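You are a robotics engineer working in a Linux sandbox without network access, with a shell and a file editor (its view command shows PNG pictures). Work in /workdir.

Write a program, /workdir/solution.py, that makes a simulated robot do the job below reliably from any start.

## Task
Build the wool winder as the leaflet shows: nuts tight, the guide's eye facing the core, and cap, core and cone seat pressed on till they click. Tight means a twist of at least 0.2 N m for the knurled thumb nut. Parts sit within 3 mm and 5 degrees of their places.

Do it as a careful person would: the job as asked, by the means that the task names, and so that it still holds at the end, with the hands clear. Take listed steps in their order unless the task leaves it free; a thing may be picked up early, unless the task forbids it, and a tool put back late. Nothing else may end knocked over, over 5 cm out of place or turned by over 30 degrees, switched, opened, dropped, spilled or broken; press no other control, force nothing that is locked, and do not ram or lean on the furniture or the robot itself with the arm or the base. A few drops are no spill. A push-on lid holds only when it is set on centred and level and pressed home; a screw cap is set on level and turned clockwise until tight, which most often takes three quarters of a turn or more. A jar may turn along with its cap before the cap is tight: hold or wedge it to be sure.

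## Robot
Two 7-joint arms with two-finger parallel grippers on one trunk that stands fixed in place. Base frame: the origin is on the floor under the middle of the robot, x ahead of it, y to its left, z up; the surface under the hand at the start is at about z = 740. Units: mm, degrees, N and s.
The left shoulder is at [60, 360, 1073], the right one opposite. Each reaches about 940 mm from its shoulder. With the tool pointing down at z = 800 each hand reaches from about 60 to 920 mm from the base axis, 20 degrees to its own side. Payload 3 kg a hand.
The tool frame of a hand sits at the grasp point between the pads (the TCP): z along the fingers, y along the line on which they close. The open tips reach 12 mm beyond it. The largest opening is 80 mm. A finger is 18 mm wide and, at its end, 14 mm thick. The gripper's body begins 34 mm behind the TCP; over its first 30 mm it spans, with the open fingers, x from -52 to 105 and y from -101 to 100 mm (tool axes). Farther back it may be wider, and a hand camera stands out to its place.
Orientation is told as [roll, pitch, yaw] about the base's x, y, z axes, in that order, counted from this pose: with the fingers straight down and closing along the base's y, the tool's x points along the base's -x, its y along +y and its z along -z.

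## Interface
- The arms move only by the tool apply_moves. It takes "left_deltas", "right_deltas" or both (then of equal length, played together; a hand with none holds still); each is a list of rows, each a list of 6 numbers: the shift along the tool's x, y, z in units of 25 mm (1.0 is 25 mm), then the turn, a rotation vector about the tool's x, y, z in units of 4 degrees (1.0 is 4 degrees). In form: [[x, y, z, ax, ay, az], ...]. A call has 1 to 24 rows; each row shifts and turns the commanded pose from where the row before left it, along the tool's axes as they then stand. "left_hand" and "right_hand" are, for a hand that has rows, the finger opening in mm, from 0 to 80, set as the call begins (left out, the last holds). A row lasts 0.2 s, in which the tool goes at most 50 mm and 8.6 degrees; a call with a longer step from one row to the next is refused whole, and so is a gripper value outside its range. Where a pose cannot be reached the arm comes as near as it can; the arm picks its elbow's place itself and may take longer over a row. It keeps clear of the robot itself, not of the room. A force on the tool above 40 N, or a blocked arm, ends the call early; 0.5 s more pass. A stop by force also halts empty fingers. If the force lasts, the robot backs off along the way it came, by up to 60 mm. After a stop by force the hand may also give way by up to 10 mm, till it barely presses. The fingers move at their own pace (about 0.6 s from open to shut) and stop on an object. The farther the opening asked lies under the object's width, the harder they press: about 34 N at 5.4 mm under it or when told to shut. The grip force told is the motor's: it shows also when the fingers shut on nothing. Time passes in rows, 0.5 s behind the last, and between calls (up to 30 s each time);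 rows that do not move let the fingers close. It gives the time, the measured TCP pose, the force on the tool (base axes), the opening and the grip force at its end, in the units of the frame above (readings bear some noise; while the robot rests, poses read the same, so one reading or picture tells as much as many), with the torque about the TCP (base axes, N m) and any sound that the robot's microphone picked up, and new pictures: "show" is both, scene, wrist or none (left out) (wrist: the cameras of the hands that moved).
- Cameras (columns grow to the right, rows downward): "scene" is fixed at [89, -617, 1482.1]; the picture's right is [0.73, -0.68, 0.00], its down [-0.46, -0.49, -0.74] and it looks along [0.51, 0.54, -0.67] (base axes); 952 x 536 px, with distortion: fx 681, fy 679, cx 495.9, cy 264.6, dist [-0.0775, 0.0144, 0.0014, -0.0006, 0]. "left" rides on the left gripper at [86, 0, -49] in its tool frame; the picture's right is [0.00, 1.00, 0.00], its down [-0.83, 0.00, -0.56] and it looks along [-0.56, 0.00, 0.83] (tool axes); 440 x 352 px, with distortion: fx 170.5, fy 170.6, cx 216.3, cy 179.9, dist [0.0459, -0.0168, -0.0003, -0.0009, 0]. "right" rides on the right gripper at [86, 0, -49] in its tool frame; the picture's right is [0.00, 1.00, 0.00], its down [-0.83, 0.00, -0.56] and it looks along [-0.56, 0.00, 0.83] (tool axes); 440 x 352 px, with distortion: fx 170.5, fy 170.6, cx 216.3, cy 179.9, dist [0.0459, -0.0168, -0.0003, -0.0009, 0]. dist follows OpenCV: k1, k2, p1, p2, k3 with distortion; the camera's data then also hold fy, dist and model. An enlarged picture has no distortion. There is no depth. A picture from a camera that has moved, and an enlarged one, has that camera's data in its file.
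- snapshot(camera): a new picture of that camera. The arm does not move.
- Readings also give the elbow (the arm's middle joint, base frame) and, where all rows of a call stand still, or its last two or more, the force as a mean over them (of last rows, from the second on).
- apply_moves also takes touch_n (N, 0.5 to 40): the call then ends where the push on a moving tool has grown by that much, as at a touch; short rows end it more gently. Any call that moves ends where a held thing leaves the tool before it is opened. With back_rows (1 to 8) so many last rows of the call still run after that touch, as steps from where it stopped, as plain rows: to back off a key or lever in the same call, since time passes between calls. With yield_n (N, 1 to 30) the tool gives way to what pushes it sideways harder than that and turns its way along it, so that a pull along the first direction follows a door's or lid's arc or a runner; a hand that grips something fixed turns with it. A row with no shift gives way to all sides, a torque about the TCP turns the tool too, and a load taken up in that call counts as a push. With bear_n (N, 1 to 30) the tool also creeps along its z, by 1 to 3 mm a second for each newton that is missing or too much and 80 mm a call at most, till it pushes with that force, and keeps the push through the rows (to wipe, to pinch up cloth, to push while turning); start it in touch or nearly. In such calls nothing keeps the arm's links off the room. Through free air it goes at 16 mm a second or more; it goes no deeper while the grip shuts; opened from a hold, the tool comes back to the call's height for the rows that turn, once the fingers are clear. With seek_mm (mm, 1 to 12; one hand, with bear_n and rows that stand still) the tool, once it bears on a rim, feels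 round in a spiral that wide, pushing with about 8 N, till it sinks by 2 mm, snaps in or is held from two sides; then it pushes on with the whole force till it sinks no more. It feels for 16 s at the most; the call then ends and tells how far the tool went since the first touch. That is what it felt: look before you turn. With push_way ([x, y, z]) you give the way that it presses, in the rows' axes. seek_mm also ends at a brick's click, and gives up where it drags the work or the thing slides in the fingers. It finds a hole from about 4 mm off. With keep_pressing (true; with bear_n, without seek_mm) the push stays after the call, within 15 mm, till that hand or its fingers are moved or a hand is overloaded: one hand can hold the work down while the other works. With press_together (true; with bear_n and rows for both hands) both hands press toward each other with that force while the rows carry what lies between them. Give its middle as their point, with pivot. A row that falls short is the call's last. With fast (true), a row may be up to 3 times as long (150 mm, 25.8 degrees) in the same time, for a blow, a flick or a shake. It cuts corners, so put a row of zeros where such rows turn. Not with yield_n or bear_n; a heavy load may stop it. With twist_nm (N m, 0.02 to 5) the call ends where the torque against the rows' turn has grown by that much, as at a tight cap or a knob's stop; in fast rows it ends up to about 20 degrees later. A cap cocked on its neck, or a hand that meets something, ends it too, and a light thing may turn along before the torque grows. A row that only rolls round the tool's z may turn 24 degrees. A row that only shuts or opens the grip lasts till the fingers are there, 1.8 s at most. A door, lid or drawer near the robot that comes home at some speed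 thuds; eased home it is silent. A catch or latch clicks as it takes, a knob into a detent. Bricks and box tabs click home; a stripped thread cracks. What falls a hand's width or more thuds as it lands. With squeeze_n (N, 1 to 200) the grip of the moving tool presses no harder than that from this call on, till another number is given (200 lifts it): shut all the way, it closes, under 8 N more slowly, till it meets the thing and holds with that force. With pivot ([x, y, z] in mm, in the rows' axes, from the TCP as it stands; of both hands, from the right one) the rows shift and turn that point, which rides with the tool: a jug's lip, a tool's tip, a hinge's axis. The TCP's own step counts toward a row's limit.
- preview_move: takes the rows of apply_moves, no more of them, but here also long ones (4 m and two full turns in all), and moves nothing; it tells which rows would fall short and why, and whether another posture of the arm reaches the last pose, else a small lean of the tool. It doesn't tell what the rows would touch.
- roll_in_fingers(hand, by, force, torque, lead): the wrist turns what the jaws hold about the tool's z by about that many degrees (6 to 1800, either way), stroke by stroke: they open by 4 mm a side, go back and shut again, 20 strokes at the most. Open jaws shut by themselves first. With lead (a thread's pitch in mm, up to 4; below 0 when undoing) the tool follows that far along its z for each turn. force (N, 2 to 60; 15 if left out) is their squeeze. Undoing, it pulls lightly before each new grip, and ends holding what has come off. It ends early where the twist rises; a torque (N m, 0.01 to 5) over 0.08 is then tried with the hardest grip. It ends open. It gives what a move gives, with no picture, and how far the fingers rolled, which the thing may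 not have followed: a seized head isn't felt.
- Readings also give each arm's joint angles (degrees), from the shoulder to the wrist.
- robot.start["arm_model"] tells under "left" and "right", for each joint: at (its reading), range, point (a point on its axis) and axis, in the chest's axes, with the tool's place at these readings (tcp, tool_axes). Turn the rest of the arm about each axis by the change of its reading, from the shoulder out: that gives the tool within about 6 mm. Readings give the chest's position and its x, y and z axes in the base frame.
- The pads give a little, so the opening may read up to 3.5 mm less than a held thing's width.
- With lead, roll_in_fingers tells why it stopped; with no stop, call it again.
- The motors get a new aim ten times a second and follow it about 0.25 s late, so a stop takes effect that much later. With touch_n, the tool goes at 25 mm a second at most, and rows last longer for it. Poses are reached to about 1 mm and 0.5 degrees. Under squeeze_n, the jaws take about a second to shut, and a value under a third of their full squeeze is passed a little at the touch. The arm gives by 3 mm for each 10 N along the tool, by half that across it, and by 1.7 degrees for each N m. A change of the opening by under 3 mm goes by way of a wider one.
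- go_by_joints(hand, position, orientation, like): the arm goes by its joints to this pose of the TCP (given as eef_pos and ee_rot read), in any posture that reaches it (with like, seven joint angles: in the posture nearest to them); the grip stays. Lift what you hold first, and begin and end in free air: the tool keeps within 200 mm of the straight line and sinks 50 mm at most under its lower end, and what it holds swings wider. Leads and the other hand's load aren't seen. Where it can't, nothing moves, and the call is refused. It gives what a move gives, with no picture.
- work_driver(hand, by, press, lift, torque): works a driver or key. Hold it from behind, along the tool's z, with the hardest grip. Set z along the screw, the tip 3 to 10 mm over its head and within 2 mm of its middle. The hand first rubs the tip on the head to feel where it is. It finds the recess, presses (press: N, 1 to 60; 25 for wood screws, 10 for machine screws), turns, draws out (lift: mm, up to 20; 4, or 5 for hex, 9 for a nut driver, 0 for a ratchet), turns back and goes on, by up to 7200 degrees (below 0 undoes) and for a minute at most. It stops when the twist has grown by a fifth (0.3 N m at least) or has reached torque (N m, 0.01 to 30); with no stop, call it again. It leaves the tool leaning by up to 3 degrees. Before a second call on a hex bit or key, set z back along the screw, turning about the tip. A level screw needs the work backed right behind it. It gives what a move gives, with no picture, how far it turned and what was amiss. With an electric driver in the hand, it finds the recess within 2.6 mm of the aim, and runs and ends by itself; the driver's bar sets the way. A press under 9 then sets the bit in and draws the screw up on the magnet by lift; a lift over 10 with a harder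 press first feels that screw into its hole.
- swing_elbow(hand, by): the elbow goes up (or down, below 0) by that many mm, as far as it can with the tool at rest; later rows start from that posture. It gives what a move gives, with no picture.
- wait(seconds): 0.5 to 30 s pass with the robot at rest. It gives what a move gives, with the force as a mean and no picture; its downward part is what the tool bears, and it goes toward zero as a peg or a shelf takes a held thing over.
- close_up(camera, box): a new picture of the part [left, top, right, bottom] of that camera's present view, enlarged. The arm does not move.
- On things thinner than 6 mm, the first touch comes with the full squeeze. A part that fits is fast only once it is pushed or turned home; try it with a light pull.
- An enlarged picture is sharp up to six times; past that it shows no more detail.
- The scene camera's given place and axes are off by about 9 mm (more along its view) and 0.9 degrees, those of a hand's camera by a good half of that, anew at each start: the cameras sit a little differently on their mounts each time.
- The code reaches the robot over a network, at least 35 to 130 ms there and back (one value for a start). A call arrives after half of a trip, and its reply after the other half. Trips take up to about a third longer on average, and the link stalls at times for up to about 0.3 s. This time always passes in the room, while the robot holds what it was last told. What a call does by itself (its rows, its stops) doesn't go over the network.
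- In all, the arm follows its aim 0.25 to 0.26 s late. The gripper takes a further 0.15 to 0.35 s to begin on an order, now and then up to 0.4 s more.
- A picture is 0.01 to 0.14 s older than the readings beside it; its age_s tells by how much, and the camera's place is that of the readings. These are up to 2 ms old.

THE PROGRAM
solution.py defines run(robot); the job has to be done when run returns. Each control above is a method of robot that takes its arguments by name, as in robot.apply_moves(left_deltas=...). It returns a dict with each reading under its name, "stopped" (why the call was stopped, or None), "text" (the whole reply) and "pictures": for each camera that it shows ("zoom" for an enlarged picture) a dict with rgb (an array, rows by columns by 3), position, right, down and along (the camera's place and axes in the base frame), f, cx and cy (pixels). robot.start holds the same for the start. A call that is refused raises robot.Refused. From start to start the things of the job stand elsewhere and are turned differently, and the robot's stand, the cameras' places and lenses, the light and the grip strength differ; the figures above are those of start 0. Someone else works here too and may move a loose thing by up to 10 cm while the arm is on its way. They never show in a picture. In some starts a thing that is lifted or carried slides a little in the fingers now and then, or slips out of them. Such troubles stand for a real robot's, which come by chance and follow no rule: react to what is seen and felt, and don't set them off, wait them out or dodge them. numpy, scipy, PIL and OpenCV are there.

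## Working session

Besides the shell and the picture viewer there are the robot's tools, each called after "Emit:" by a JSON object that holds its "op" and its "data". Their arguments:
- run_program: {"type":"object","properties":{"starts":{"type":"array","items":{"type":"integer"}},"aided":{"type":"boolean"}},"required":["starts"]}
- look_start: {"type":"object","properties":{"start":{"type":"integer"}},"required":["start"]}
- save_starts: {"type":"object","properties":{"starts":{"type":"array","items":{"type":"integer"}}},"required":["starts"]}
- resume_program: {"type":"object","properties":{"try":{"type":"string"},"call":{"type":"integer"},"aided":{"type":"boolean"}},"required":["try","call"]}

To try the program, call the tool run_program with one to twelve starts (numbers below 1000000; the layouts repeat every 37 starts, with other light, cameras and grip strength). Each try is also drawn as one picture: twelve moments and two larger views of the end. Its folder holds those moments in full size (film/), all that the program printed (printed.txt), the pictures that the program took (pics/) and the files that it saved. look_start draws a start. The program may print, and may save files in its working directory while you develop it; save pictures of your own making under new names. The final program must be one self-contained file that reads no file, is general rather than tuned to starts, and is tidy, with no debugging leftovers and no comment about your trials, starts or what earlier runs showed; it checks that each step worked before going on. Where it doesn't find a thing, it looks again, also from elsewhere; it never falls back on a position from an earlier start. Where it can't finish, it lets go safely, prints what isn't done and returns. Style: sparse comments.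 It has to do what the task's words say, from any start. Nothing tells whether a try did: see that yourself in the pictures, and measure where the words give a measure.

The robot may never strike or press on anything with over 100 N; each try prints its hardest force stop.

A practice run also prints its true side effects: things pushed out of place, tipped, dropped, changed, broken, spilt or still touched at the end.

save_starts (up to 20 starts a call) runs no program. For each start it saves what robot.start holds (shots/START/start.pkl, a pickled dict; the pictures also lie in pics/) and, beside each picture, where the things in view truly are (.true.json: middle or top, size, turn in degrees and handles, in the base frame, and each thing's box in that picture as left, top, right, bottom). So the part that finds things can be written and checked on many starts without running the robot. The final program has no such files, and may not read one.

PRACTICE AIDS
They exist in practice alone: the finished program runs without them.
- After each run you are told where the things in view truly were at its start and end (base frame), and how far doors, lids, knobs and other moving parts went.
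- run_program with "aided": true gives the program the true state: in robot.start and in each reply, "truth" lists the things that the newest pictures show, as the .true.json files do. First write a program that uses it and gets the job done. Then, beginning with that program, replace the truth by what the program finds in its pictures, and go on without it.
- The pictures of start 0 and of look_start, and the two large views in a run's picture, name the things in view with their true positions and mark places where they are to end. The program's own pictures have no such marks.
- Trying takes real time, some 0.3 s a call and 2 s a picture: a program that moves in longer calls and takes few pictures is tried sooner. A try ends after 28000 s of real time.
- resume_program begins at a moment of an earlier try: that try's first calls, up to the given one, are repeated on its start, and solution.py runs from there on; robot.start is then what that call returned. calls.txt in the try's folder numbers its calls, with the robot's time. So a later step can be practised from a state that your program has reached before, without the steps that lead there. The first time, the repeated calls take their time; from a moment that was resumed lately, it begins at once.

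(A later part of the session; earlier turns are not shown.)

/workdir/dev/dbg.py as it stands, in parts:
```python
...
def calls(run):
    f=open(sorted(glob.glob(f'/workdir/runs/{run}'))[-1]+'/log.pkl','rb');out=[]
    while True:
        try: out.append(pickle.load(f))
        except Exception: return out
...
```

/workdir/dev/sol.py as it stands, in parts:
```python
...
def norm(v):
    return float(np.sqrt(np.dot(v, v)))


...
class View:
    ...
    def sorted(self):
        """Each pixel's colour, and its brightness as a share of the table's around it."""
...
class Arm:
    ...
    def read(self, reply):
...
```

```bash
cd /workdir/dev && export OMP_NUM_THREADS=1 OPENBLAS_NUM_THREADS=1 && for s in 49 8 9 10 11; do W=190 python rep.py 019_start$s; done; sed -n '/^\[12[0-9] /,/^\[256 /p' /workdir/runs/019_start7/notes.txt | cut -c1-200
```

```text
== 019_start49 cpu 63 s, clock 878 s
   [115 199s]   verify yellow gear 0.3 [ 0.13 -0.02  0.08] turn -0.23
   [277 497s] meeting [430.    0.  860.1] [-0.12  0.99 -0.08] [-0.89 -0.07  0.44] [429.69 126.45 859.34] [-0.12 -0.99 -0.08] [-0.82  0.14 -0.55]
   [318 561s] grasp right core tcp in part [-8.66 -5.   80.  ] lean 32.0 roll (709.18 -34.37) q7 -30.4
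   [326 574s] set down core 0.37 [419.09   0.66 781.37]
   [376 643s] study ((spacer 0.23) (axle cap 0.27) (tension spring 0.51)) [ 709.59 -207.29  757.23] [ 0.15 -0.06  0.99]
   [380 653s] examine tension spring ((tension spring 0.33)) [-0.01  0.01 -0.19]
   seeks 5 torque reads [0.22, 0.22, 0.13, 0.03, 0.1, 0.3, 0.15, 0.09, -0.02, 0.24, 0.3] heard [(310, 'snap'), (338, 'snap'), (518, 'snap')]
== 019_start8 cpu 144 s, clock 1322 s
   [35 57s] study ((crank 0.17)) [ 712.27 -194.82  757.12] [-0.37  0.52 -0.77]
   [86 160s]   shut 15.6 error [ 0.34 -1.83 -4.35] force [ 0.9  0.1 -0.7]
   [94 180s] TROUBLE Trouble('the spacer did not go on') ((left [670.5 204.3 828.9] None) (right [ 433.9 -483.5 1029.5] None))
   [100 186s] set down spacer 0.36 [499.22 160.92 752.86]
   [116 206s]   verify spacer 0.45 [ 0.11 -0.53  0.03] turn 0.0
   [119 210s] examine spacer ((spacer 0.01) (axle cap 0.01) (tension spring 0.01)) [-1.29  1.01 -0.  ]
   [128 226s] TROUBLE Trouble('the spacer could not be taken') ((left [862.7 411.3 852.1] None) (right [ 433.9 -483.5 1029.5] None))
   [133 236s] search spacer 0
   [143 250s] grasp left spacer tcp in part [-6.76  1.81 25.  ] lean 40.0 roll (710.23 -220.1) q7 -181.6
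   [152 266s] set down spacer 1.0 [499.36 160.12 753.5 ]
   [155 274s] TROUBLE Blocked('the left arm did not get through') ((left [441.2 371.8 956.7] None) (right [ 427.9 -479.2 1030.3] None))
   [179 316s]   shut 51.4 error [ 3.15  1.23 -0.43] force [-0.2  0.7 -0.1]
   [181 320s]   verify yellow gear 0.37 [ 0.29 -0.13  0.27] turn 0.82
   [181 320s]   verify orange gear 0.44 [ 0.12 -0.37  0.8 ] turn -4.29
   [265 466s] set down thumb nut 0.56 [500.37 138.78 748.66]
   [329 585s] search crank 0
   [347 610s] study ((crank 0.16)) [ 709.34 -192.84  754.46] [-0.44  0.5  -0.75]
   [347 610s] search crank 1
   [365 643s] study ((crank 0.18)) [ 711.29 -190.45  756.15] [ 0.76  0.63 -0.12]
   [365 643s] search crank 2
   [383 678s] study ((crank 0.23)) [ 711.92 -189.8   756.56] [ 0.77  0.62 -0.13]
   [383 678s] search crank 3
   [401 711s] study ((crank 0.2)) [ 711.49 -189.97  757.04] [ 0.77  0.62 -0.15]
   [401 711s] search crank 4
   [419 742s] TROUBLE Trouble('no crank is in sight') ((left [ 430.8  477.1 1028.8] None) (right [ 721.1 -209.2  850.2] None))
   [426 765s] meeting [430.     0.   780.56] [ 0.13  0.72 -0.68] [-0.26  0.69  0.68] [455.06  68.88 849.63] [ 0.13 -0.72 -0.68] [-0.98 -0.18  0.  ]
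   [435 785s] unwind right (-139.8 43.8 125.4 147.8 -37.7 66.6 11.6)
   [440 796s] set down crank 1.64 [438.71  18.65 765.3 ]
   [463 845s] unwind left (119.4 33.3 -138.8 150.1 25.4 58.6 -37.9)
   [473 858s] meeting [ 500.   -100.    845.11] [ 0.07  0.96 -0.27] [-0.23  0.28  0.93] [496.3   28.59 859.97] [ 0.07 -0.96 -0.27] [ 0.23  0.28 -0.93]
   [479 877s] TROUBLE Blocked('the right arm did not get through') ((left [ 430.6  479.  1029.4] None) (right [536.1 -70.1 849.3] None))
   [482 879s] TROUBLE Refused('it found no way there; nothing moved') ((left [ 430.5  480.5 1030.7] None) (right [534.9 -70.8 857.3] None))
   [488 885s] set down platter 0.71 [480.57 -79.9  761.36]
   [491 890s] TROUBLE Blocked('the right arm did not get through') ((left [ 430.5  480.5 1030.7] None) (right [ 451.8 -246.1  914.5] None))
   [502 905s] meeting [430.  100.  850.8] [-0.11  0.99 -0.09] [0.09 0.1  0.99] [429.49 225.84 851.81] [-0.11 -0.99 -0.09] [-0.76  0.14 -0.63]
   [578 1024s] examine tension spring ((tension spring 0.49)) [ 0.62  0.19 -0.06]
   [602 1062s] set down thumb nut 0.65 [500.64 -40.7  748.75]
   [748 1281s] examine cone seat ((cone seat 0.47)) [-0.18  0.25  0.15]
   seeks 11 torque reads [0.36, 0.44, 0.33] heard [(528, 'snap'), (546, 'snap'), (756, 'snap')]
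== 019_start9 cpu 57 s, clock 848 s
   [104 170s]   load (0.81 0.82) [-1.12  0.31  1.58] [-0.19  6.04  0.09]
   [109 179s]   sought 27.56 force [ 0.1  0.5 -0.1] off [ 0.66 -2.3 ] clock: 179.0
   [121 204s]   verify yellow gear 0.32 [ 1.22  0.18 -0.2 ] turn -0.09
   [121 204s]   verify orange gear 0.46 [ 0.02 -0.01  0.04] turn 0.67
   [276 492s] meeting [ 430.   -100.    859.76] [-0.11  0.99 -0.08] [-0.99 -0.12 -0.11] [429.31  27.11 859.15] [-0.11 -0.99 -0.08] [-0.79  0.14 -0.59]
   [358 614s]   load (0.59 0.48) [-2.68  0.56  0.34] [0.08 1.12 0.  ]
   seeks 9 torque reads [0.34, -0.07, 0.25, 0.35] heard [(308, 'snap'), (320, 'snap'), (496, 'snap')]
== 019_start10 cpu 80 s, clock 1238 s
   [44 95s]   load (0.37 0.33) [0.15 0.54 3.17] [0.04 0.77 1.38]
   [114 219s]   verify yellow gear 0.32 [-0.03  0.02 -0.1 ] turn -0.03
   [201 382s] TROUBLE Trouble('the nut is not tight yet') ((left [619.2 156.5 846.7] None) (right [ 432.3 -482.2 1031.3] None))
   [224 420s] TROUBLE Slipped('the thumb nut left the fingers') ((left [561.1 130.  802.5] stopped in row 7 (left hand): the held thing left the tool; the commanded pose is now the measured one
   [310 579s] meeting [ 430.   -100.    861.85] [-0.08  0.99 -0.11] [0.11 0.12 0.99] [429.39  26.83 860.94] [-0.08 -0.99 -0.11] [-0.59  0.14 -0.79]
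   [370 686s]   sought -3.4 force [ 0.6 -0.3  0.6] off [-0.58  0.42] clock: 686.0
   [390 720s] examine tension spring ((spacer 0.21) (axle cap 0.27) (tension spring 0.47)) [ 0.31  0.39 -0.07]
   [399 736s]   sought -2.58 force [ 0.4 -0.3  1.2] off [1.46 1.  ] clock: 736.0
   [402 738s] search thumb nut 0
   [406 744s] examine thumb nut ((thumb nut 0.71) (tension disc 0.46)) [ 3.58 -5.86 -0.07]
   [409 751s] unwind right (-135.4 48.3 122.1 148.1 -42.6 69.1 16.2)
   [418 770s] TROUBLE Slipped('the thumb nut left the fingers') ((left [505.1  20.1 795.3] stopped in row 11 (left hand): the held thing left the tool; the commanded pose is now the measured on
   [419 771s] search thumb nut 0
   [423 776s] examine thumb nut ((thumb nut 0.89) (tension disc 0.44)) [-0.47 -6.05 -0.01]
   [428 787s] study ((thumb nut 0.49) (tension disc 0.51)) [485.49 129.32 751.75] [-0.09 -0.02  1.  ]
   [428 787s] search thumb nut 0
   [443 810s] search thumb nut 1
   [588 1020s] TROUBLE Trouble('the nut is not tight yet') ((left [ 431.1  478.3 1029.4] None) (right [556.8 -84.5 857.9] None))
   [614 1062s] TROUBLE Trouble('the nut is not tight yet') ((left [ 431.1  478.3 1029.4] None) (right [558.9 -85.7 866.4] None))
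   [640 1104s] TROUBLE Trouble('the nut is not tight yet') ((left [ 431.1  478.3 1029.4] None) (right [556.6 -83.8 864.3] None))
   [671 1155s] TROUBLE Trouble('the nut is not tight yet') ((left [ 431.1  478.3 1029.4] None) (right [558.  -87.3 866.1] None))
   [692 1191s] study ((cone seat 0.52)) [ 700.75 -155.91  757.95] [ 0.01 -0.    1.  ]
   [694 1194s] examine cone seat ((cone seat 0.49)) [ 0.21 -0.1  -0.39]
   [708 1213s] examine yarn guide ((yarn guide 0.64)) [-1.16  4.75  0.01]
   seeks 8 torque reads [0.05, 0.13, 0.08, -0.07, 0.23, 0.16, 0.15, 0.09, 0.02, -0.01, 0.15, 0.2, 0.17, 0.11, 0.15, 0.18, 0.13, -0.04, 0.1, 0.24, 0.24, 0.04, 0.05, 0.11, 0.17, 0.18, 0.19, 0.05, 0.05, 0.02, 0.21, 0.2, 0.19, 0.15, -0.17, 0.05, 0.02, -0.02, 0.1, 0.16, 0.15, 0.11, 0.11, -0.01, 0.13, 0.2, 0.16, 0.12, 0.02, 0.11, 0.11, 0.06, 0.11, 0.23, 0.14, 0.11, 0.1, 0.03, 0.11, 0.21, 0.17, 0.13, 0.12, 0.05, 0.15, 0.04, 0.11, 0.15, 0.17, 0.13, 0.07, 0.05, -0.02, 0.21, 0.2, 0.09, 0.13, 0.13, 0.1, 0.07, 0.0, 0.13, 0.25] heard [(343, 'snap'), (355, 'snap'), (703, 'snap')]
== 019_start11 cpu 73 s, clock 943 s
   [72 138s]   load (0.41 0.36) [-0.57 -0.43 -0.35] [-0.18  1.54  0.37]
   [83 155s]   shut 14.3 error [ 0.31 -3.28  1.14] force [-0.5  0.3  0.5]
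   [113 204s]   load (0.62 0.69) [ 0.3  -0.52  4.54] [ 0.01 -0.61  0.09]
   [113 204s]   verify yellow gear 0.37 [-0.04 -1.18 -0.18] turn -3.49
   [113 204s]   verify orange gear 0.47 [-0.32 -1.8   0.09] turn -5.21
   [267 492s] meeting [430.     0.   857.95] [-0.1   0.99 -0.1 ] [-0.88 -0.04  0.47] [428.01 128.57 857.65] [-0.1  -0.99 -0.1 ] [-0.68  0.14 -0.72]
   [269 501s] TROUBLE Slipped('the platter left the fingers') ((left [426.9 126.7 856.5] None) (right [ 471.8 -209.6  827.5] stopped in row 19 (right hand): the held thing left the tool; the co
   [270 504s] search platter 0
   [283 527s] meeting [430.   100.   852.26] [ 0.15  0.92 -0.35] [ 0.35 -0.38 -0.85] [417.89 172.05 881.49] [ 0.15 -0.92 -0.35] [-0.1  -0.37  0.92]
   [292 547s] unwind right (-143.9 40.4 128.5 149.2 -34.6 63.3 9.6)
   [299 560s] set down platter 0.36 [420.59 120.13 761.01]
   [308 569s] meeting [430.     0.   850.87] [-0.1  -0.99 -0.1 ] [-0.47 -0.04  0.88] [ 428.76 -127.15  851.05] [-0.1   0.99 -0.1 ] [-0.72 -0.14 -0.68]
   [385 699s] examine tension spring ((spacer 0.11) (axle cap 0.33) (tension spring 0.42)) [ 5.21  5.44 -0.02]
   [390 708s] study ((spacer 0.13) (axle cap 0.24) (tension spring 0.44)) [ 521.67 -229.29  750.86] [0.04 0.   1.  ]
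   [392 713s] examine tension spring ((tension spring 0.29)) [ 0.32  0.25 -0.26]
   [522 903s] examine cone seat ((cone seat 0.41)) [-0.58  0.21  0.34]
   seeks 6 torque reads [0.27, 0.08, -0.13, 0.26, 0.23, 0.26] heard [(336, 'snap'), (351, 'snap'), (530, 'snap')]
[120 216s]   lowered 1.43 force [ 0.2 -0.1  0.3] off [0.47 0.21]
[123 218s]   verify gear cover 0.77 [ 1.33 -0.06  0.56] turn -0.36
[123 218s] == fit thumb nut
[125 222s] examine thumb nut ((thumb nut 0.83) (tension disc 0.41)) [0.12 0.58 0.01]
[125 222s] grasp left thumb nut tcp in part [ 0.  -0.  17.2] lean 8.0 roll (695.29 -5.32) q7 4.3
[128 227s]   shut 25.6 error [-0.54 -0.15  0.58] force [1.1 0.4 0. ]
[130 231s]   load (0.76 0.7) [ 1.01 -0.35 -1.46] [-0.04  0.13  0.01]
[134 235s] set down thumb nut 0.91 [460.18 159.63 749.01]
[136 238s] == fit thumb nut
[138 239s] examine thumb nut ((thumb nut 0.81)) [ 2.17 -0.24 -0.  ]
[138 239s] grasp left thumb nut tcp in part [ 0.   0.  15.2] lean 0.0 roll (378.18 -3.5) q7 15.5
[141 244s]   shut 26.1 error [ 0.45  0.12 -0.4 ] force [ 0.  -0.4 -0.8]
[143 247s]   load (0.7 0.64) [ 1.27 -0.11 -1.04] [-0.07  0.32  0.  ]
[143 247s]   base shift True [-0.27 -0.06  0.  ]
[147 251s]   lowered 14.2 force [-4.4  2.2 -1. ] off [-0.13  0.23]
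[148 259s]   sought 7.99 force [0.5 0.2 0.2] off [-0.48  0.35] clock: 259.2
[149 260s]   lowered 7.99 force [ 1.  -0.6  0.3] off [-0.48  0.35]
[150 266s]   sought 7.97 force [ 0.4 -0.9 -0.1] off [-0.47  0.41] clock: 266.4
[151 268s] TROUBLE Trouble('the thumb nut did not go on') ((left [622.4 104.8 825.4] None) (right [ 430.2 -480.9 1028.3] None))
[153 270s]   load (0.73 0.67) [-0.3  -0.08  2.45] [ 0.01  0.92 -0.  ]
[156 274s] set down thumb nut 0.87 [459.71 160.69 748.97]
[158 276s] == fit thumb nut
[160 278s] examine thumb nut ((thumb nut 0.83)) [ 0.04 -1.45  0.02]
[160 278s] grasp left thumb nut tcp in part [ 0.   0.  15.2] lean 0.0 roll (376.02 -3.33) q7 15.0
[163 283s]   shut 25.6 error [ 0.25  0.46 -0.82] force [ 0.  -0.2  0.7]
[165 286s]   load (0.7 0.64) [ 0.61  0.16 -0.28] [ 0.01  0.22 -0.  ]
[165 286s]   base shift True [-0.31  0.07  0.  ]
[169 291s]   lowered 5.77 force [ 0.4 -0.1  0.5] off [ 0.23 -0.03]
[172 293s]   verify thumb nut 0.78 [ 0.62 -0.56  0.25] turn -0.0
[172 293s] == screw thumb nut
[172 293s] screw left 80 300 [-0.31  0.07  5.77]
[177 305s]   stroke 300.1 z 47.7 w 26.6 [0.4 1.1 0.6] [-0.06  0.02 -0.03] None
[182 316s]   stroke 300.1 z 47.4 w 26.3 [0.  1.1 0.5] [ 0.05 -0.03  0.01] None
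[187 327s]   stroke 300.6 z 46.4 w 26.6 [-2.3  2.8  0.4] [-0.03  0.02  0.  ] None
[192 336s]   stroke 157.0 z 45.7 w 26.6 [-0.5  0.1  0.1] [-0.06 -0.01  0.02] stopped in row 8 (left hand): the torque grew by the amount asked; the commanded pose is now the measured one
[197 348s]   torque -139.4 [0.1 0.9 0.3] [ 0.01 -0.03  0.08] None
[198 350s]   torque -144.2 [-0.1  0.1  0.6] [0.01 0.03 0.06] None
[199 351s]   torque -149.4 [ 0.3 -0.1  0.6] [0.   0.02 0.1 ] None
[200 352s]   torque -154.1 [ 0.4 -0.1  1. ] [0.02 0.   0.12] None
[201 355s]   torque -159.3 [ 0.7  0.3 -1.8] [-0.01  0.01  0.03] None
[202 356s]   torque -164.2 [-0.4 -1.  -0.2] [-0.02 -0.02  0.15] None
[203 357s]   torque -169.3 [-0.7 -0.5 -0.2] [ 0.05 -0.02  0.11] None
[204 359s]   torque -174.4 [ 2.3 -1.9  0.5] [-0.01 -0.01  0.12] None
[205 360s]   torque -179.0 [ 1.3 -0.2 -2. ] [ 0.   -0.03  0.18] None
[206 362s]   torque 176.1 [0.2 0.2 0.3] [-0.01  0.    0.11] None
[207 363s]   torque 170.9 [-0.9  0.5  0.2] [ 0.02 -0.01  0.15] None
[208 365s]   torque 165.8 [-0.1 -0.3  0.3] [-0.02  0.    0.15] None
[209 366s]   torque 160.7 [ 3.  -2.6  0.4] [-0.02  0.01  0.13] None
[210 367s]   torque 156.1 [ 3.5 -1.8  0.5] [-0.03  0.06  0.12] None
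[213 373s] TROUBLE Trouble('the nut is not tight yet') ((left [622.5 104.8 843.2] None) (right [ 430.2 -480.9 1028.3] None))
[213 373s] == screw thumb nut
[213 373s] screw left 80 300 [-0.31  0.07  5.77]
[218 384s]   stroke 299.8 z 48.5 w 26.7 [-0.3 -1.  -0.9] [ 0.02  0.   -0.04] None
[223 394s]   stroke 300.2 z 47.9 w 26.4 [-0.8  1.1  0.4] [ 0.05  0.03 -0.06] None
[228 405s]   stroke 300.2 z 47.0 w 26.3 [-0.5 -0.6  0.5] [-0.05  0.01  0.02] None
[233 414s]   stroke 114.7 z 45.9 w 25.9 [ 0.2 -0.4  0.8] [-0.13  0.02 -0.05] stopped in row 7 (left hand): the torque grew by the amount asked; the commanded pose is now the measured one
[238 426s]   torque -139.5 [-1.4 -1.1 -0.1] [-0.12 -0.11 -0.04] None
[239 427s]   torque -144.0 [ 0.2 -1.   0.1] [0.1  0.06 0.15] None
[240 429s]   torque -149.3 [ 1.3 -0.7  0.2] [-0.11 -0.13  0.19] None
[241 430s]   torque -154.1 [-0.3  0.1 -0.1] [-0.13 -0.07  0.17] None
[242 432s]   torque -159.5 [-0.6  0.1  0.1] [0.04 0.04 0.13] None
[243 433s]   torque -164.4 [ 0.2  0.  -0.3] [0.08 0.04 0.06] None
[244 434s]   torque -169.5 [ 0.3  0.4 -0.5] [-0.17 -0.02 -0.01] None
[245 436s]   torque -174.0 [0.5 0.2 0.4] [-0.03  0.01  0.21] None
[246 437s]   torque -179.1 [1.6 1.  0.4] [-0.01  0.01  0.2 ] None
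[247 439s]   torque 175.8 [-0.8  1.   0.3] [ 0.07 -0.01  0.11] None
[248 440s]   torque 170.6 [-0.3 -0.2  1.5] [-0.1  -0.02  0.1 ] None
[249 441s]   torque 165.5 [ 0.3  0.4 -0.2] [-0.03 -0.01  0.15] None
[250 443s]   torque 160.3 [ 0.4 -1.6  0.2] [-0.08  0.01  0.  ] None
[251 444s]   torque 155.6 [-0.6  0.4  0.9] [0.01 0.01 0.12] None
[254 448s] TROUBLE Trouble('the nut is not tight yet') ((left [621.8 104.9 846.4] None) (right [ 430.2 -480.9 1028.3] None))
[254 448s] == screw thumb nut
[254 448s] screw left 80 300 [-0.31  0.07  5.77]
[259 458s]   stroke 20.5 z 48.3 w 26.0 [-0.6 -2.5 -0.6] [-0.06 -0.07  0.09] stopped in row 2 (left hand): the torque grew by the amount asked; the commanded pose is now the measured one
[264 468s]   torque -139.8 [0.5 0.5 0.4] [-0.08 -0.09  0.06] None
[265 470s]   torque -145.2 [ 0.8 -0.5 -0.8] [-0.09 -0.09  0.04] None
[266 471s]   torque -149.7 [ 0.7 -0.7 -1. ] [-0.06 -0.09  0.16] None
[267 473s]   torque -154.9 [-0.6 -1.1  0.4] [-0.04  0.04  0.15] None
[268 474s]   torque -159.7 [-0.3  0.5  0.1] [0.06 0.   0.13] None
[269 476s]   torque -164.8 [-1.   0.   0.7] [-0.03  0.    0.13] None
[270 477s]   torque -169.9 [-0.6 -0.7 -0.5] [0.06 0.01 0.08] None
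[271 478s]   torque -175.1 [ 0.2  1.1 -0.3] [-0.04 -0.01  0.1 ] None
[272 480s]   torque -179.7 [ 0.1 -1.2 -0.5] [0.04 0.02 0.17] None
[273 481s]   torque 175.0 [1.9 0.5 0.1] [ 0.01 -0.01  0.19] None
[274 483s]   torque 170.3 [0.7 1.7 0. ] [-0.05 -0.03  0.14] None
[275 484s]   torque 164.9 [-0.1  1.7 -0.2] [ 0.08 -0.06  0.09] None
[276 486s]   torque 159.9 [-1.7  1.2 -0.8] [0.07 0.01 0.05] None
[277 487s]   torque 155.0 [-2.2  3.6 -0.3] [ 0.1   0.03 -0.06] None
[280 491s] TROUBLE Trouble('the nut is not tight yet') ((left [622.1 104.6 847.4] None) (right [ 430.2 -480.9 1028.3] None))
[280 491s] == screw thumb nut
[280 491s] screw left 80 300 [-0.31  0.07  5.77]
[285 501s]   stroke 21.9 z 49.0 w 25.8 [ 0.9 -1.4 -0.1] [-0.04 -0.04  0.16] stopped in row 2 (left hand): the torque grew by the amount asked; the commanded pose is now the measured one
[290 512s]   torque -139.9 [-3.   0.7 -0.3] [-0.08 -0.07  0.1 ] None
[291 513s]   torque -145.1 [-4.6  1.7  1.8] [-0.08 -0.01  0.01] None
[292 514s]   torque -149.9 [-3.3  2.2  1.8] [-0.07 -0.03  0.11] None
[293 516s]   torque -154.9 [-2.3  2.5  1.2] [0.06 0.04 0.22] None
[294 517s]   torque -160.0 [-2.3  1.4 -0.2] [-0.06  0.02  0.2 ] None
[295 519s]   torque -164.9 [-2.4  3.6 -1. ] [-0.03  0.02  0.16] None
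[296 520s]   torque -170.0 [-3.2  4.2  0.6] [-0.01  0.02  0.15] None
[297 522s]   torque -175.2 [-1.   4.5 -0.4] [ 0.16  0.05 -0.04] None
[298 523s]   torque -179.9 [-2.8  4.7  0.1] [-0.06 -0.02  0.11] None
[299 524s]   torque 175.2 [-1.9  4.4  0.2] [0.09 0.03 0.23] None
[300 526s]   torque 170.1 [0.8 3.3 0.3] [-0.08  0.02  0.14] None
[301 527s]   torque 164.8 [-0.7  4.8  0.9] [ 0.21 -0.04  0.09] None
[302 528s]   torque 159.7 [-0.5  3.4  0.2] [0.   0.01 0.06] None
[303 530s]   torque 154.8 [ 0.1  2.8 -0.5] [ 0.1  -0.01  0.02] None
[306 534s] TROUBLE Trouble('the nut is not tight yet') ((left [621.6 104.8 848.4] None) (right [ 430.2 -480.9 1028.3] None))
[306 534s] == screw thumb nut
[306 534s] screw left 80 300 [-0.31  0.07  5.77]
[311 544s]   stroke 5.0 z 48.5 w 26.5 [ 0.4 -3.1  0.2] [-0.01  0.03  0.01] stopped in row 2 (left hand): the torque grew by the amount asked; the commanded pose is now the measured one
[316 556s]   torque -139.3 [-0.6  0.3  1.6] [0.09 0.1  0.1 ] None
[317 557s]   torque -144.4 [-2.2  1.8  0.4] [0.05 0.06 0.07] None
[318 559s]   torque -149.2 [-0.5  0.8 -0.2] [0.02 0.03 0.09] None
[319 560s]   torque -154.0 [-0.1 -0.5  0. ] [0.08 0.04 0.19] None
[320 561s]   torque -159.1 [-2.   2.   1.7] [0.02 0.04 0.22] None
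[321 563s]   torque -164.3 [-0.3  0.3  0.6] [0.03 0.01 0.15] None
[322 564s]   torque -169.2 [-1.4  1.3  0.6] [-0.06 -0.04  0.1 ] None
[323 566s]   torque -174.2 [-0.3  0.5 -0.4] [-0.17 -0.06 -0.01] None
[324 567s]   torque -179.6 [ 0.3 -0.2 -0.1] [-0.01 -0.01  0.12] None
[325 568s]   torque 176.0 [ 0.3 -0.1  0.5] [ 0.1  -0.01  0.16] None
[326 570s]   torque 170.7 [ 0.  -0.7 -0.1] [ 0.14 -0.02  0.16] None
[327 571s]   torque 165.7 [-1.   0.9  0.4] [ 0.02 -0.02  0.14] None
[328 573s]   torque 160.5 [-0.4  0.8 -0.4] [-0.17  0.06  0.04] None
[329 574s]   torque 155.7 [-0.3 -0.2  0.4] [0.   0.   0.11] None
[332 578s] TROUBLE Trouble('the nut is not tight yet') ((left [622.3 105.7 847.9] None) (right [ 430.2 -480.9 1028.3] None))
[332 578s] == screw thumb nut
[332 578s] screw left 80 300 [-0.31  0.07  5.77]
[337 588s]   stroke 6.6 z 48.3 w 26.6 [ 2.2 -3.4  0.2] [-0.05 -0.01  0.03] stopped in row 2 (left hand): the torque grew by the amount asked; the commanded pose is now the measured one
[342 599s]   torque -139.7 [0.  1.3 0. ] [0.09 0.1  0.12] None
[343 600s]   torque -144.7 [ 3.8 -2.7 -0.7] [0.02 0.   0.06] None
[344 602s]   torque -149.6 [-0.4  0.6  0.3] [ 0.   -0.01  0.08] None
[345 603s]   torque -154.6 [-0.2  0.9  0.5] [-0.08 -0.07  0.19] None
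[346 604s]   torque -159.7 [ 0.3 -1.3 -0.1] [ 0.13 -0.01  0.11] None
[347 606s]   torque -164.5 [-1.1  0.6  0.5] [-0.02  0.01  0.2 ] None
[348 607s]   torque -169.7 [-0.6  0.9  0.6] [-0.14 -0.03  0.04] None
[349 608s]   torque -174.8 [ 1.1 -0.3  0.1] [ 0.11  0.02 -0.02] None
[350 610s]   torque -179.7 [ 0.2  0.1 -0.6] [0.05 0.   0.08] None
[351 612s]   torque 175.4 [-0.2  0.1  0.2] [-0.13  0.02  0.18] None
[352 613s]   torque 170.5 [0.1 0.8 0. ] [-0.01 -0.03  0.22] None
[353 614s]   torque 165.2 [ 0.8 -0.8 -0.9] [ 0.09 -0.04  0.07] None
[354 616s]   torque 160.1 [ 1.4 -1.6 -0.6] [-0.14  0.04  0.12] None
[355 617s]   torque 155.2 [ 0.3 -0.2  0.4] [ 0.05 -0.02  0.09] None
[358 621s] TROUBLE Trouble('the nut is not tight yet') ((left [622.8 104.8 848. ] None) (right [ 430.2 -480.9 1028.3] None))
[358 621s] == screw thumb nut
[358 621s] screw left 80 300 [-0.31  0.07  5.77]
[363 630s]   stroke 2.5 z 48.8 w 26.4 [-0.7 -2.8  0. ] [-0.05 -0.02  0.1 ] stopped in row 2 (left hand): the torque grew by the amount asked; the commanded pose is now the measured one
[368 642s]   torque -139.6 [0.3 0.1 0.1] [0.09 0.04 0.12] None
[369 644s]   torque -144.6 [ 0.9  0.1 -0.3] [0.05 0.06 0.07] None
[370 645s]   torque -149.6 [ 1.3 -1.8  0.1] [-0.1  -0.03  0.06] None
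[371 646s]   torque -154.5 [0.  0.6 0.3] [0.14 0.08 0.16] None
[372 648s]   torque -159.5 [-0.2  0.2  0.3] [-0.12 -0.02  0.2 ] None
[373 649s]   torque -164.7 [-0.5  1.   0.3] [0.08 0.   0.19] None
[374 651s]   torque -169.6 [-0.8  0.5  0.9] [0.05 0.05 0.15] None
[375 652s]   torque -174.7 [ 0.  -0.5 -0.5] [ 0.02 -0.02  0.08] None
[376 654s]   torque -179.8 [-1.3  0.6  1. ] [-0.05  0.02  0.05] None
[377 655s]   torque 175.4 [-2.5  1.7  1.5] [-0.07  0.02  0.1 ] None
[378 656s]   torque 170.5 [-0.5 -0.8  0.7] [ 0.09 -0.03  0.22] None
[379 658s]   torque 165.3 [-1.4  2.4  0.1] [0.06 0.01 0.2 ] None
[380 659s]   torque 160.3 [0.7 0.5 0.3] [ 0.05 -0.04  0.11] None
[381 661s]   torque 155.4 [1.7 2.9 0.6] [-0.12  0.03 -0.01] None
[384 664s] TROUBLE Trouble('the nut is not tight yet') ((left [622.4 105.3 848.5] None) (right [ 430.2 -480.9 1028.3] None))
[384 664s] == screw thumb nut
[384 664s] screw left 80 300 [-0.31  0.07  5.77]
[389 673s]   stroke 1.8 z 48.4 w 26.0 [-1.   0.8 -0.1] [0.   0.01 0.14] stopped in row 2 (left hand): the torque grew by the amount asked; the commanded pose is now the measured one
[394 685s]   torque -139.7 [-0.1 -0.3  0. ] [0.11 0.11 0.1 ] None
[395 686s]   torque -144.8 [ 0.5 -0.5  0.5] [-0.02  0.    0.1 ] None
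[396 688s]   torque -150.2 [-1.2  0.8  0.2] [-0.1  -0.01  0.02] None
[397 689s]   torque -154.5 [-0.2 -0.2 -0.9] [ 0.03 -0.03  0.15] None
[398 691s]   torque -159.5 [-0.1  0.5 -0.2] [-0.13 -0.04  0.21] None
[399 692s]   torque -164.7 [-0.6  0.   0.8] [0.07 0.02 0.12] None
[400 694s]   torque -169.6 [ 0.2 -0.1  0.5] [-0.04  0.01  0.15] None
[401 695s]   torque -175.0 [ 1.1 -0.3  0.3] [ 0.   -0.02  0.05] None
[402 696s]   torque -179.8 [ 0.3 -0.5 -0.4] [-0.03 -0.02  0.08] None
[403 698s]   torque 175.4 [ 0.2 -0.5  2.1] [-0.02  0.    0.14] None
[404 699s]   torque 170.5 [-1.1  0.   1.8] [ 0.02 -0.03  0.18] None
[405 701s]   torque 165.5 [ 0.  -0.9  0.6] [ 0.08 -0.03  0.21] None
[406 702s]   torque 160.2 [0.  1.  0.2] [0.05 0.   0.17] None
[407 704s]   torque 155.1 [-0.8 -0.4  0.3] [-0.03  0.01  0.04] None
[410 708s] TROUBLE Trouble('the nut is not tight yet') ((left [622.2 105.  847.2] None) (right [ 430.2 -480.9 1028.3] None))
[410 708s] == screw thumb nut
[410 708s] screw left 80 300 [-0.31  0.07  5.77]
[415 717s]   stroke 3.1 z 48.2 w 26.1 [ 0.1 -2.1 -0.1] [0.   0.05 0.07] stopped in row 2 (left hand): the torque grew by the amount asked; the commanded pose is now the measured one
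[420 728s]   torque -139.8 [-0.3  0.1 -0.5] [-0.01  0.02  0.21] None
[421 730s]   torque -145.0 [ 1.  -0.6  0.5] [0.09 0.06 0.1 ] None
[422 731s]   torque -150.0 [-1.4  0.9  2.3] [0.   0.02 0.05] None
[423 732s]   torque -155.0 [ 1.  -1.7  0.3] [0.06 0.04 0.05] None
[424 734s]   torque -159.6 [0.1 0.3 0. ] [0.15 0.   0.14] None
[425 735s]   torque -164.9 [-0.5 -0.4  0.8] [-0.08 -0.01  0.16] None
[426 737s]   torque -169.9 [-0.8 -0.4  0. ] [-0.02 -0.01  0.19] None
[427 738s]   torque -175.0 [ 0.1 -0.5 -0.5] [0.12 0.05 0.13] None
[428 740s]   torque 180.0 [ 0.1 -0.7  0.2] [-0.02 -0.03  0.02] None
[429 741s]   torque 175.0 [ 0.6 -0.3  0.1] [-0.05 -0.01  0.06] None
[430 742s]   torque 170.0 [-0.9 -0.8 -0.2] [-0.08 -0.04  0.22] None
[431 744s]   torque 165.3 [0.1 0.3 0.7] [0.01 0.07 0.2 ] None
[432 745s]   torque 160.1 [-0.2 -0.5 -0.5] [ 0.09 -0.05  0.18] None
[433 746s]   torque 155.0 [-0.4 -0.1  0. ] [ 0.08 -0.03  0.1 ] None
[436 751s] TROUBLE Trouble('the nut is not tight yet') ((left [623. 106. 847.] None) (right [ 430.2 -480.9 1028.3] None))
[436 751s] == screw thumb nut
[436 751s] screw left 80 300 [-0.31  0.07  5.77]
[441 761s]   stroke 2.7 z 49.4 w 25.8 [-1.6 -0.4  0.8] [0.01 0.   0.1 ] stopped in row 2 (left hand): the torque grew by the amount asked; the commanded pose is now the measured one
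[446 772s]   torque -139.4 [-2.5  1.3  0.2] [0.04 0.02 0.18] None
[447 774s]   torque -144.6 [-2.1 -0.7  0.5] [0.07 0.1  0.11] None
[448 775s]   torque -149.5 [-0.7  3.4  0.5] [0.11 0.07 0.09] None
[449 776s]   torque -154.5 [-1.4  3.5 -0.1] [-0.04 -0.07 -0.01] None
[450 778s]   torque -159.5 [-3.1  1.8  0.7] [-0.11  0.02  0.1 ] None
[451 779s]   torque -164.5 [-3.2  2.4  0.8] [0.05 0.01 0.15] None
[452 781s]   torque -169.1 [ 2.1  1.8 -0.1] [0.02 0.   0.18] None
[453 782s]   torque -174.2 [-2.3  3.6  0.9] [-0.02  0.03  0.06] None
[454 784s]   torque -179.7 [-1.4  4.4  0.9] [-0.06 -0.01  0.06] None
[455 785s]   torque 175.3 [ 1.   3.6 -0.7] [-0.08 -0.04 -0.06] None
[456 786s]   torque 170.8 [-0.4  4.6  0.1] [ 0.02 -0.01  0.15] None
[457 788s]   torque 165.7 [-1.1  3.3  1.3] [-0.03 -0.01  0.19] None
[458 790s]   torque 160.8 [1.  2.7 0.3] [-0.06  0.03  0.18] None
[459 791s]   torque 155.5 [-0.6  4.3  0.9] [0.02 0.06 0.11] None
[462 795s] TROUBLE Trouble('the nut is not tight yet') ((left [623.1 105.2 848.8] None) (right [ 430.2 -480.9 1028.3] None))
```

```bash
cd /workdir/dev && export OMP_NUM_THREADS=1 OPENBLAS_NUM_THREADS=1 && python - <<'E'
from dbg import *
L=calls('019_start7')
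print([t for t in L[171][2].get('truth') or [] if 'nut' in t['name']][:1])
last=None
for i in range(172,463):
    n,k,r=L[i]
    t=[t for t in r.get('truth') or [] if 'nut' in t['name'] and norm(np.array(t['centre'][:2])-[622,105])<5]
    v=t and (t[0]['centre'][2],t[0].get('turn',t[0].get('yaw')))
    if v!=last or 192<i<212: print(i,v,r.get('left_grip_force'),r.get('left_gripper_width'),r.get('left_wrist_torque'),r['left_eef_pos'][2])
    last=v
import os
for d in sorted(glob.glob('/workdir/runs/01[789]*')):
    L=calls(os.path.basename(d));print(d[-11:],[max(r.get(s+'_grip_force',0) for n,k,r in L) for s in('left','right')],end=' ')
    N=open(d+'/notes.txt').read().split('\n');import re
    T=[float(re.findall(r'-?\d+\.\d*',l.split(']')[2])[2]) for l in N if ' torque ' in l and 'stroke' not in l and len(re.findall(r'-?\d+\.\d*',l.split(']')[2]))==3]
    print(len(T),max(T,default=0))
E
cat resume.py
```

```text
[{'name': 'knurled thumb nut', 'centre': [686.0, 279.0, 748.0], 'size': [27.0, 27.0, 16.0], 'yaw': 20.0, 'tilt': 0, 'foot_top_z': [740.0, 756.0]}]

def _resumed(job_world, attempt):
    _restore(_JOB, _pickle.load(open(open('/workdir/dev/resume.txt').read().strip(), 'rb')), True)
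World.survey = _resumed
_init = Job.__init__
def _init2(self, robot):
    global _JOB
    _JOB = self; _init(self, robot)
Job.__init__ = _init2Traceback (most recent call last):
  File "<stdin>", line 9, in <module>
KeyError: 'left_eef_pos'
```

```bash
cd /workdir/dev && export OMP_NUM_THREADS=1 OPENBLAS_NUM_THREADS=1 && python - <<'E'
from dbg import *
L=calls('019_start7')
last=None
for i in range(172,463):
    n,k,r=L[i]
    if n!='apply_moves':continue
    t=[t for t in r.get('truth') or [] if 'nut' in t['name'] and norm(np.array(t['centre'][:2])-[622,105])<5]
    v=t and (t[0]['centre'][2],t[0]['yaw'])
    if v!=last or 192<i<199: print(i,v,r.get('left_grip_force'),r.get('left_gripper_width'),r.get('left_wrist_torque'),r['left_eef_pos'][2])
    last=v
import os
for d in sorted(glob.glob('/workdir/runs/01[789]*')):
    L=calls(os.path.basename(d));print(d[-11:],[max(r.get(s+'_grip_force',0) for n,k,r in L) for s in('left','right')],end=' ')
    N=open(d+'/notes.txt').read().split('\n');import re
    T=[float(re.findall(r'-?\d+\.\d*',l.split(']')[2])[2]) for l in N if ' torque ' in l and 'stroke' not in l and len(re.findall(r'-?\d+\.\d*',l.split(']')[2]))==3]
    print(len(T),max(T,default=0))
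E
```

```text
173 [] 0.1 37.9 [0.01, 0.02, 0.02] 831.1
193 [] 0.1 33.5 [-0.01, -0.02, 0.03] 802.7
194 [] 0.0 33.5 [0.04, 0.03, -0.01] 802.3
195 [] 21.0 25.7 [0.05, 0.04, 0.01] 802.3
196 [] 21.2 25.7 [0.0, -0.01, 0.08] 802.2
197 [] 21.1 25.7 [0.01, -0.03, 0.08] 802.2
198 [] 21.0 25.7 [0.01, 0.03, 0.06] 802.2
/017_start0 [34.7, 34.5] 8 0.36
017_start12 [23.7, 23.8] 11 0.29
017_start14 [26.5, 26.7] 11 0.39
/017_start3 [37.7, 37.3] 4 0.32
/018_start1 [38.8, 38.7] 2 0.49
/018_start2 [30.8, 30.8] 4 0.31
/018_start4 [25.6, 25.8] 13 0.36
/018_start5 [30.0, 29.6] 10 0.34
019_start10 [21.1, 20.7] 83 0.25
019_start11 [39.0, 38.6] 6 0.27
019_start38 [41.7, 41.7] 4 0.4
019_start49 [27.7, 27.6] 11 0.3
/019_start6 [40.6, 0.2] 0 0
/019_start7 [21.7, 21.5] 140 0.23
/019_start8 [43.8, 43.5] 3 0.44
/019_start9 [38.7, 38.5] 4 0.35
```

```bash
cd /workdir/dev && cp /workdir/solution.py /tmp/sol019.py && cat > /workdir/solution.py <<'E'
import numpy as np
def run(robot):
    def nut():
        r=robot.apply_moves(left_deltas=[[0.]*6],show='wrist')
        return [(t['centre'],t['yaw']) for t in r.get('truth') or [] if 'nut' in t['name'] and abs(t['centre'][1]-105)<5 and abs(t['centre'][0]-622)<5]
    def say(w,r): print(w,'rot',r['left_ee_rot'][2],'z',r['left_eef_pos'][2],'w',r['left_gripper_width'],'N',r['left_grip_force'],'T',r['left_wrist_torque'],r['stopped'],nut(),flush=True)
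    def roll(a,step,**k):
        n=int(np.ceil(abs(a)/step));return robot.apply_moves(left_deltas=[[0.]*5+[a/n/4]]*n,**k)
    def grip(w): return robot.apply_moves(left_deltas=[[0.]*6],left_hand=w,squeeze_n=200)
    print(nut())
    say('shut',grip(0))
    for tw,step in((0.12,2),(0.16,2),(0.2,2),(0.24,2),(0.28,2),(0.24,8),(0.28,8),(0.32,8),(0.28,24),(0.35,24)):
        r=roll(48,step,twist_nm=tw);say(f'twist {tw} step {step}',r)
        grip(34);roll(-(robot.start['left_ee_rot'][2]-r['left_ee_rot'][2])%360-360,24);grip(0)
    grip(34)
    for tq in (0.2,0.25,0.35):
        r=robot.roll_in_fingers(hand='left',by=90,force=60,torque=tq,lead=1.0)
        print([x for x in r['text'].split('\n') if not x.startswith(('left_','right_','chest'))]);say('rif',r)
E
```

```text
(no output)
```

Emit:
{"op": "resume_program", "data": {"try": "019_start7", "call": 194, "aided": true}}

```text
start 7: the program ran to its end; ended at 418 s after 60 calls; force stops 2, the hardest at 40 N; side effects: none; picture: runs/020_start7/film.png
truly, at the start (base frame, mm): large white gear middle [524.0, 405.0, 762.0], turned 164.0 degrees; yellow gear middle [810.0, 432.0, 751.0], turned -40.0 degrees; small orange gear middle [750.0, 89.0, 762.0], turned -172.0 degrees; black spacer middle [672.0, 184.0, 752.0], turned 9.0 degrees; black spacer middle [457.0, 184.0, 752.0], turned -65.0 degrees; gear cover middle [760.0, 247.0, 757.0], turned -88.0 degrees; red crank middle [666.0, -290.0, 757.0], turned 69.0 degrees; black platter middle [482.0, -117.0, 760.0], turned -78.0 degrees; yarn guide middle [741.0, -422.0, 807.0], turned -1.0 degrees; white tension disc middle [888.0, -324.0, 744.0], turned -121.0 degrees; white tension disc middle [804.0, -417.0, 744.0], turned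 176.0 degrees; tension spring middle [811.0, -334.0, 749.0], turned 135.0 degrees; black axle cap middle [465.0, -265.0, 748.0], turned -40.0 degrees; teal core middle [610.0, -310.0, 781.0], turned 97.0 degrees; knurled thumb nut middle [686.0, 279.0, 748.0], turned 20.0 degrees; knurled thumb nut middle [475.0, -36.0, 748.0], turned -146.0 degrees
truly, at the end (base frame, mm): large white gear middle [622.0, 50.0, 776.0], turned 135.0 degrees; yellow gear middle [810.0, 432.0, 751.0], turned -40.0 degrees; small orange gear middle [622.0, -46.0, 776.0], turned 165.0 degrees; black spacer middle [672.0, 184.0, 752.0], turned 9.0 degrees; black spacer middle [621.0, -101.0, 792.0], turned -80.0 degrees; gear cover middle [760.0, 247.0, 757.0], turned -88.0 degrees; red crank middle [666.0, -290.0, 757.0], turned 69.0 degrees; black platter middle [482.0, -117.0, 760.0], turned -78.0 degrees; yarn guide middle [741.0, -422.0, 807.0], turned -1.0 degrees; white tension disc middle [888.0, -324.0, 744.0], turned -121.0 degrees; white tension disc middle [804.0, -417.0, 744.0], turned 176.0 degrees; tension spring middle [811.0, -334.0, 749.0], turned 135.0 degrees; black axle cap middle [465.0, -265.0, 748.0], turned -40.0 degrees; teal core middle [610.0, -310.0, 781.0], turned 97.0 degrees; knurled thumb nut middle [475.0, -36.0, 748.0], turned -146.0 degrees; knurled thumb nut middle [784.0, 20.0, 748.0], turned -20.0 degrees
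[]
shut rot -62.5 z 810.5 w 5.3 N 21.3 T [-0.03, 0.08, -0.02] None []
twist 0.12 step 2 rot -67.1 z 811.6 w 0.1 N 16.7 T [0.02, -0.02, 0.0] stopped in row 4 (left hand): the held thing left the tool; the commanded pose is now the measured one []
twist 0.16 step 2 rot -110.0 z 811.6 w 0.0 N 16.6 T [0.02, 0.02, 0.01] None []
twist 0.2 step 2 rot -109.9 z 811.7 w 0.0 N 16.7 T [0.01, -0.01, 0.01] None []
twist 0.24 step 2 rot -109.7 z 811.6 w 0.0 N 17.3 T [0.02, 0.01, 0.01] None []
twist 0.28 step 2 rot -110.0 z 811.5 w 0.0 N 16.1 T [0.01, -0.02, -0.05] None []
twist 0.24 step 8 rot -110.1 z 811.4 w 0.0 N 16.9 T [0.01, -0.01, 0.01] None []
twist 0.28 step 8 rot -110.1 z 811.4 w 0.0 N 17.0 T [0.02, -0.03, -0.01] None []
twist 0.32 step 8 rot -109.7 z 811.4 w 0.1 N 16.5 T [0.01, -0.03, -0.01] None []
twist 0.28 step 24 rot -110.1 z 811.4 w 0.0 N 16.5 T [0.04, -0.01, 0.03] None []
twist 0.35 step 24 rot -109.8 z 811.7 w 0.1 N 16.2 T [-0.04, 0.0, 0.03] None []
['clock: 411.1', 'stops so far: 2, the hardest at 40 N', 'fingers rolled: 0.0', 'strokes: 0', 'stopped: the jaws are shut, and hold nothing']
rif rot -61.5 z 811.4 w 0.1 N 16.8 T [0.01, 0.01, -0.02] the jaws are shut, and hold nothing []
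['clock: 414.0', 'stops so far: 2, the hardest at 40 N', 'fingers rolled: 0.0', 'strokes: 0', 'stopped: the jaws are shut, and hold nothing']
rif rot -61.5 z 811.4 w 0.1 N 16.8 T [0.0, -0.02, -0.01] the jaws are shut, and hold nothing []
['clock: 417.0', 'stops so far: 2, the hardest at 40 N', 'fingers rolled: 0.0', 'strokes: 0', 'stopped: the jaws are shut, and hold nothing']
rif rot -61.5 z 811.4 w 0.1 N 16.1 T [0.01, 0.0, 0.01] the jaws are shut, and hold nothing []
```

```bash
cd /workdir/dev && export OMP_NUM_THREADS=1 OPENBLAS_NUM_THREADS=1 && sed -n '1,3p;45,70p;190,198p' /workdir/runs/019_start7/calls.txt | cut -c1-150; sed -n '1,45p' /workdir/runs/019_start7/notes.txt | cut -c1-170; head -5 /workdir/runs/020_start7/calls.txt | cut -c1-150
```

```text
1 1.7 s apply_moves
2 1.8 s close_up
3 1.9 s close_up
45 95.1 s apply_moves
46 95.9 s apply_moves
47 96.8 s apply_moves
48 101.2 s apply_moves
49 102.8 s apply_moves
50 104.1 s apply_moves
51 104.2 s close_up
52 107.9 s apply_moves
53 108.0 s close_up
54 109.3 s apply_moves
55 111.1 s apply_moves
56 112.3 s apply_moves
57 117.3 s apply_moves
58 117.5 s close_up
59 119.0 s apply_moves
60 119.8 s apply_moves
61 120.7 s apply_moves
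62 123.3 s apply_moves
63 124.9 s apply_moves
64 126.1 s apply_moves
65 126.3 s close_up
66 129.2 s apply_moves
67 129.3 s close_up
68 131.5 s apply_moves
69 133.3 s apply_moves
70 134.6 s apply_moves
190 333.3 s apply_moves
191 334.1 s apply_moves
192 336.4 s apply_moves
193 337.9 s apply_moves
194 340.1 s apply_moves
195 341.5 s apply_moves
196 346.9 s apply_moves
197 348.2 s apply_moves
198 349.6 s apply_moves
[35 61s] study ((crank 0.74)) [ 665.17 -289.95  756.21] [-0.92  0.3   0.24]
[35 61s] == fit white gear
[38 83s] examine white gear ((white gear 0.81)) [ 0.28 -0.05  0.31]
[38 83s] grasp left white gear tcp in part [ 0.  0. 33.] lean 0.0 roll (389.71 -6.14) q7 3.0
[42 89s]   shut 20.9 error [0.06 0.32 0.39] force [ 0.3  1.1 -0.5]
[44 94s]   load (0.66 0.6) [ 0.41 -0.66 -0.83] [-0.12  0.58 -0.08]
[44 94s]   base shift True [-0.75 -0.27  0.  ]
[48 101s]   lowered 1.11 force [-2.6  2.   0.4] off [ 0.37 -0.07]
[51 104s]   verify white gear 0.8 [0.21 0.61 0.7 ] turn -0.19
[51 104s] == fit yellow gear
[53 108s] examine yellow gear ((yellow gear 0.82)) [-2.09 -0.18 -0.26]
[53 108s] grasp left yellow gear tcp in part [ 0.  0. 25.] lean 0.0 roll (671.45 -0.11) q7 7.3
[56 112s]   shut 17.0 error [-0.67  0.05 -2.14] force [0.2 0.1 0.4]
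[58 117s]   load (0.63 0.57) [-2.12 -0.21 -1.16] [-0.06  0.5   0.05]
[58 117s]   base shift True [-0.29  0.53  0.  ]
[58 117s]   verify white gear 0.88 [0.49 0.75 0.56] turn -19.89
[62 123s]   lowered 0.7 force [-1.8  2.9  4.1] off [-0.09 -0.01]
[65 126s]   verify yellow gear 0.76 [ 0.02 -0.17  0.47] turn 0.03
[65 126s] == fit orange gear
[67 129s] examine orange gear ((orange gear 0.71)) [1.7  0.23 0.11]
[67 129s] grasp left orange gear tcp in part [ 0.  0. 27.] lean 0.0 roll (661.5 -1.04) q7 12.9
[70 135s]   shut 21.5 error [-0.13  0.16  0.68] force [-0.6 -0.1 -0.6]
[72 137s]   load (0.6 0.54) [ 0.43 -0.24 -1.56] [-0.05  1.04 -0.3 ]
[72 137s]   base shift True [0.37 0.1  0.  ]
[72 137s]   verify yellow gear 0.89 [ 0.49 -0.23  0.18] turn -0.02
[76 144s]   lowered 0.76 force [-0.5  0.1  1.5] off [-0.45  0.43]
[79 146s]   verify orange gear 0.69 [-0.71  0.35  0.07] turn 0.2
[79 146s] == fit spacer
[81 150s] examine spacer ((spacer 0.82) (axle cap 0.49) (tension spring 0.23)) [-0.18 -0.07 -0.05]
[81 150s] grasp left spacer tcp in part [ 0.  0. 22.] lean 0.0 roll (558.9 -43.91) q7 -25.1
[84 154s]   shut 14.6 error [-0.3  -0.23 -1.65] force [-0.1 -0.2  0.4]
[86 157s]   load (0.77 0.71) [-0.26  0.31 -0.22] [-0.1   1.25  0.  ]
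[86 157s]   base shift True [-0.08 -0.02  0.  ]
[88 162s]   lowered 1.36 force [-1.  -0.8  6.6] off [ 0.19 -1.07]
[91 164s]   verify spacer 0.57 [-0.12 -1.12 -0.18] turn -0.0
[91 164s] == fit spacer
[94 170s] examine spacer ((spacer 0.28) (axle cap 0.65) (tension spring 0.24)) [-0.8   0.66 -0.04]
[94 170s] == fit spacer
[96 175s] examine spacer ((spacer 0.79) (axle cap 0.5) (tension spring 0.21)) [-0.7   0.5  -0.06]
[96 175s] grasp right spacer tcp in part [ 0.  0. 22.] lean 0.0 roll (593.73 -21.12) q7 -8.1
[99 179s]   shut 15.5 error [-0.29 -0.44  0.04] force [-0.1  0.3 -0.2]
[101 183s]   load (0.71 0.65) [-0.7   0.07  0.54] [-0.03  0.74  0.  ]
[101 183s]   base shift True [-0.11  0.19  0.  ]
[105 189s]   lowered -0.53 force [-0.4 -1.1  3.5] off [0.56 0.89]
[108 192s]   verify spacer 0.66 [-0.37  0.54 -0.27] turn -0.0
1 1.7 s apply_moves
2 1.8 s close_up
3 1.9 s close_up
4 3.2 s apply_moves
5 3.3 s close_up
```

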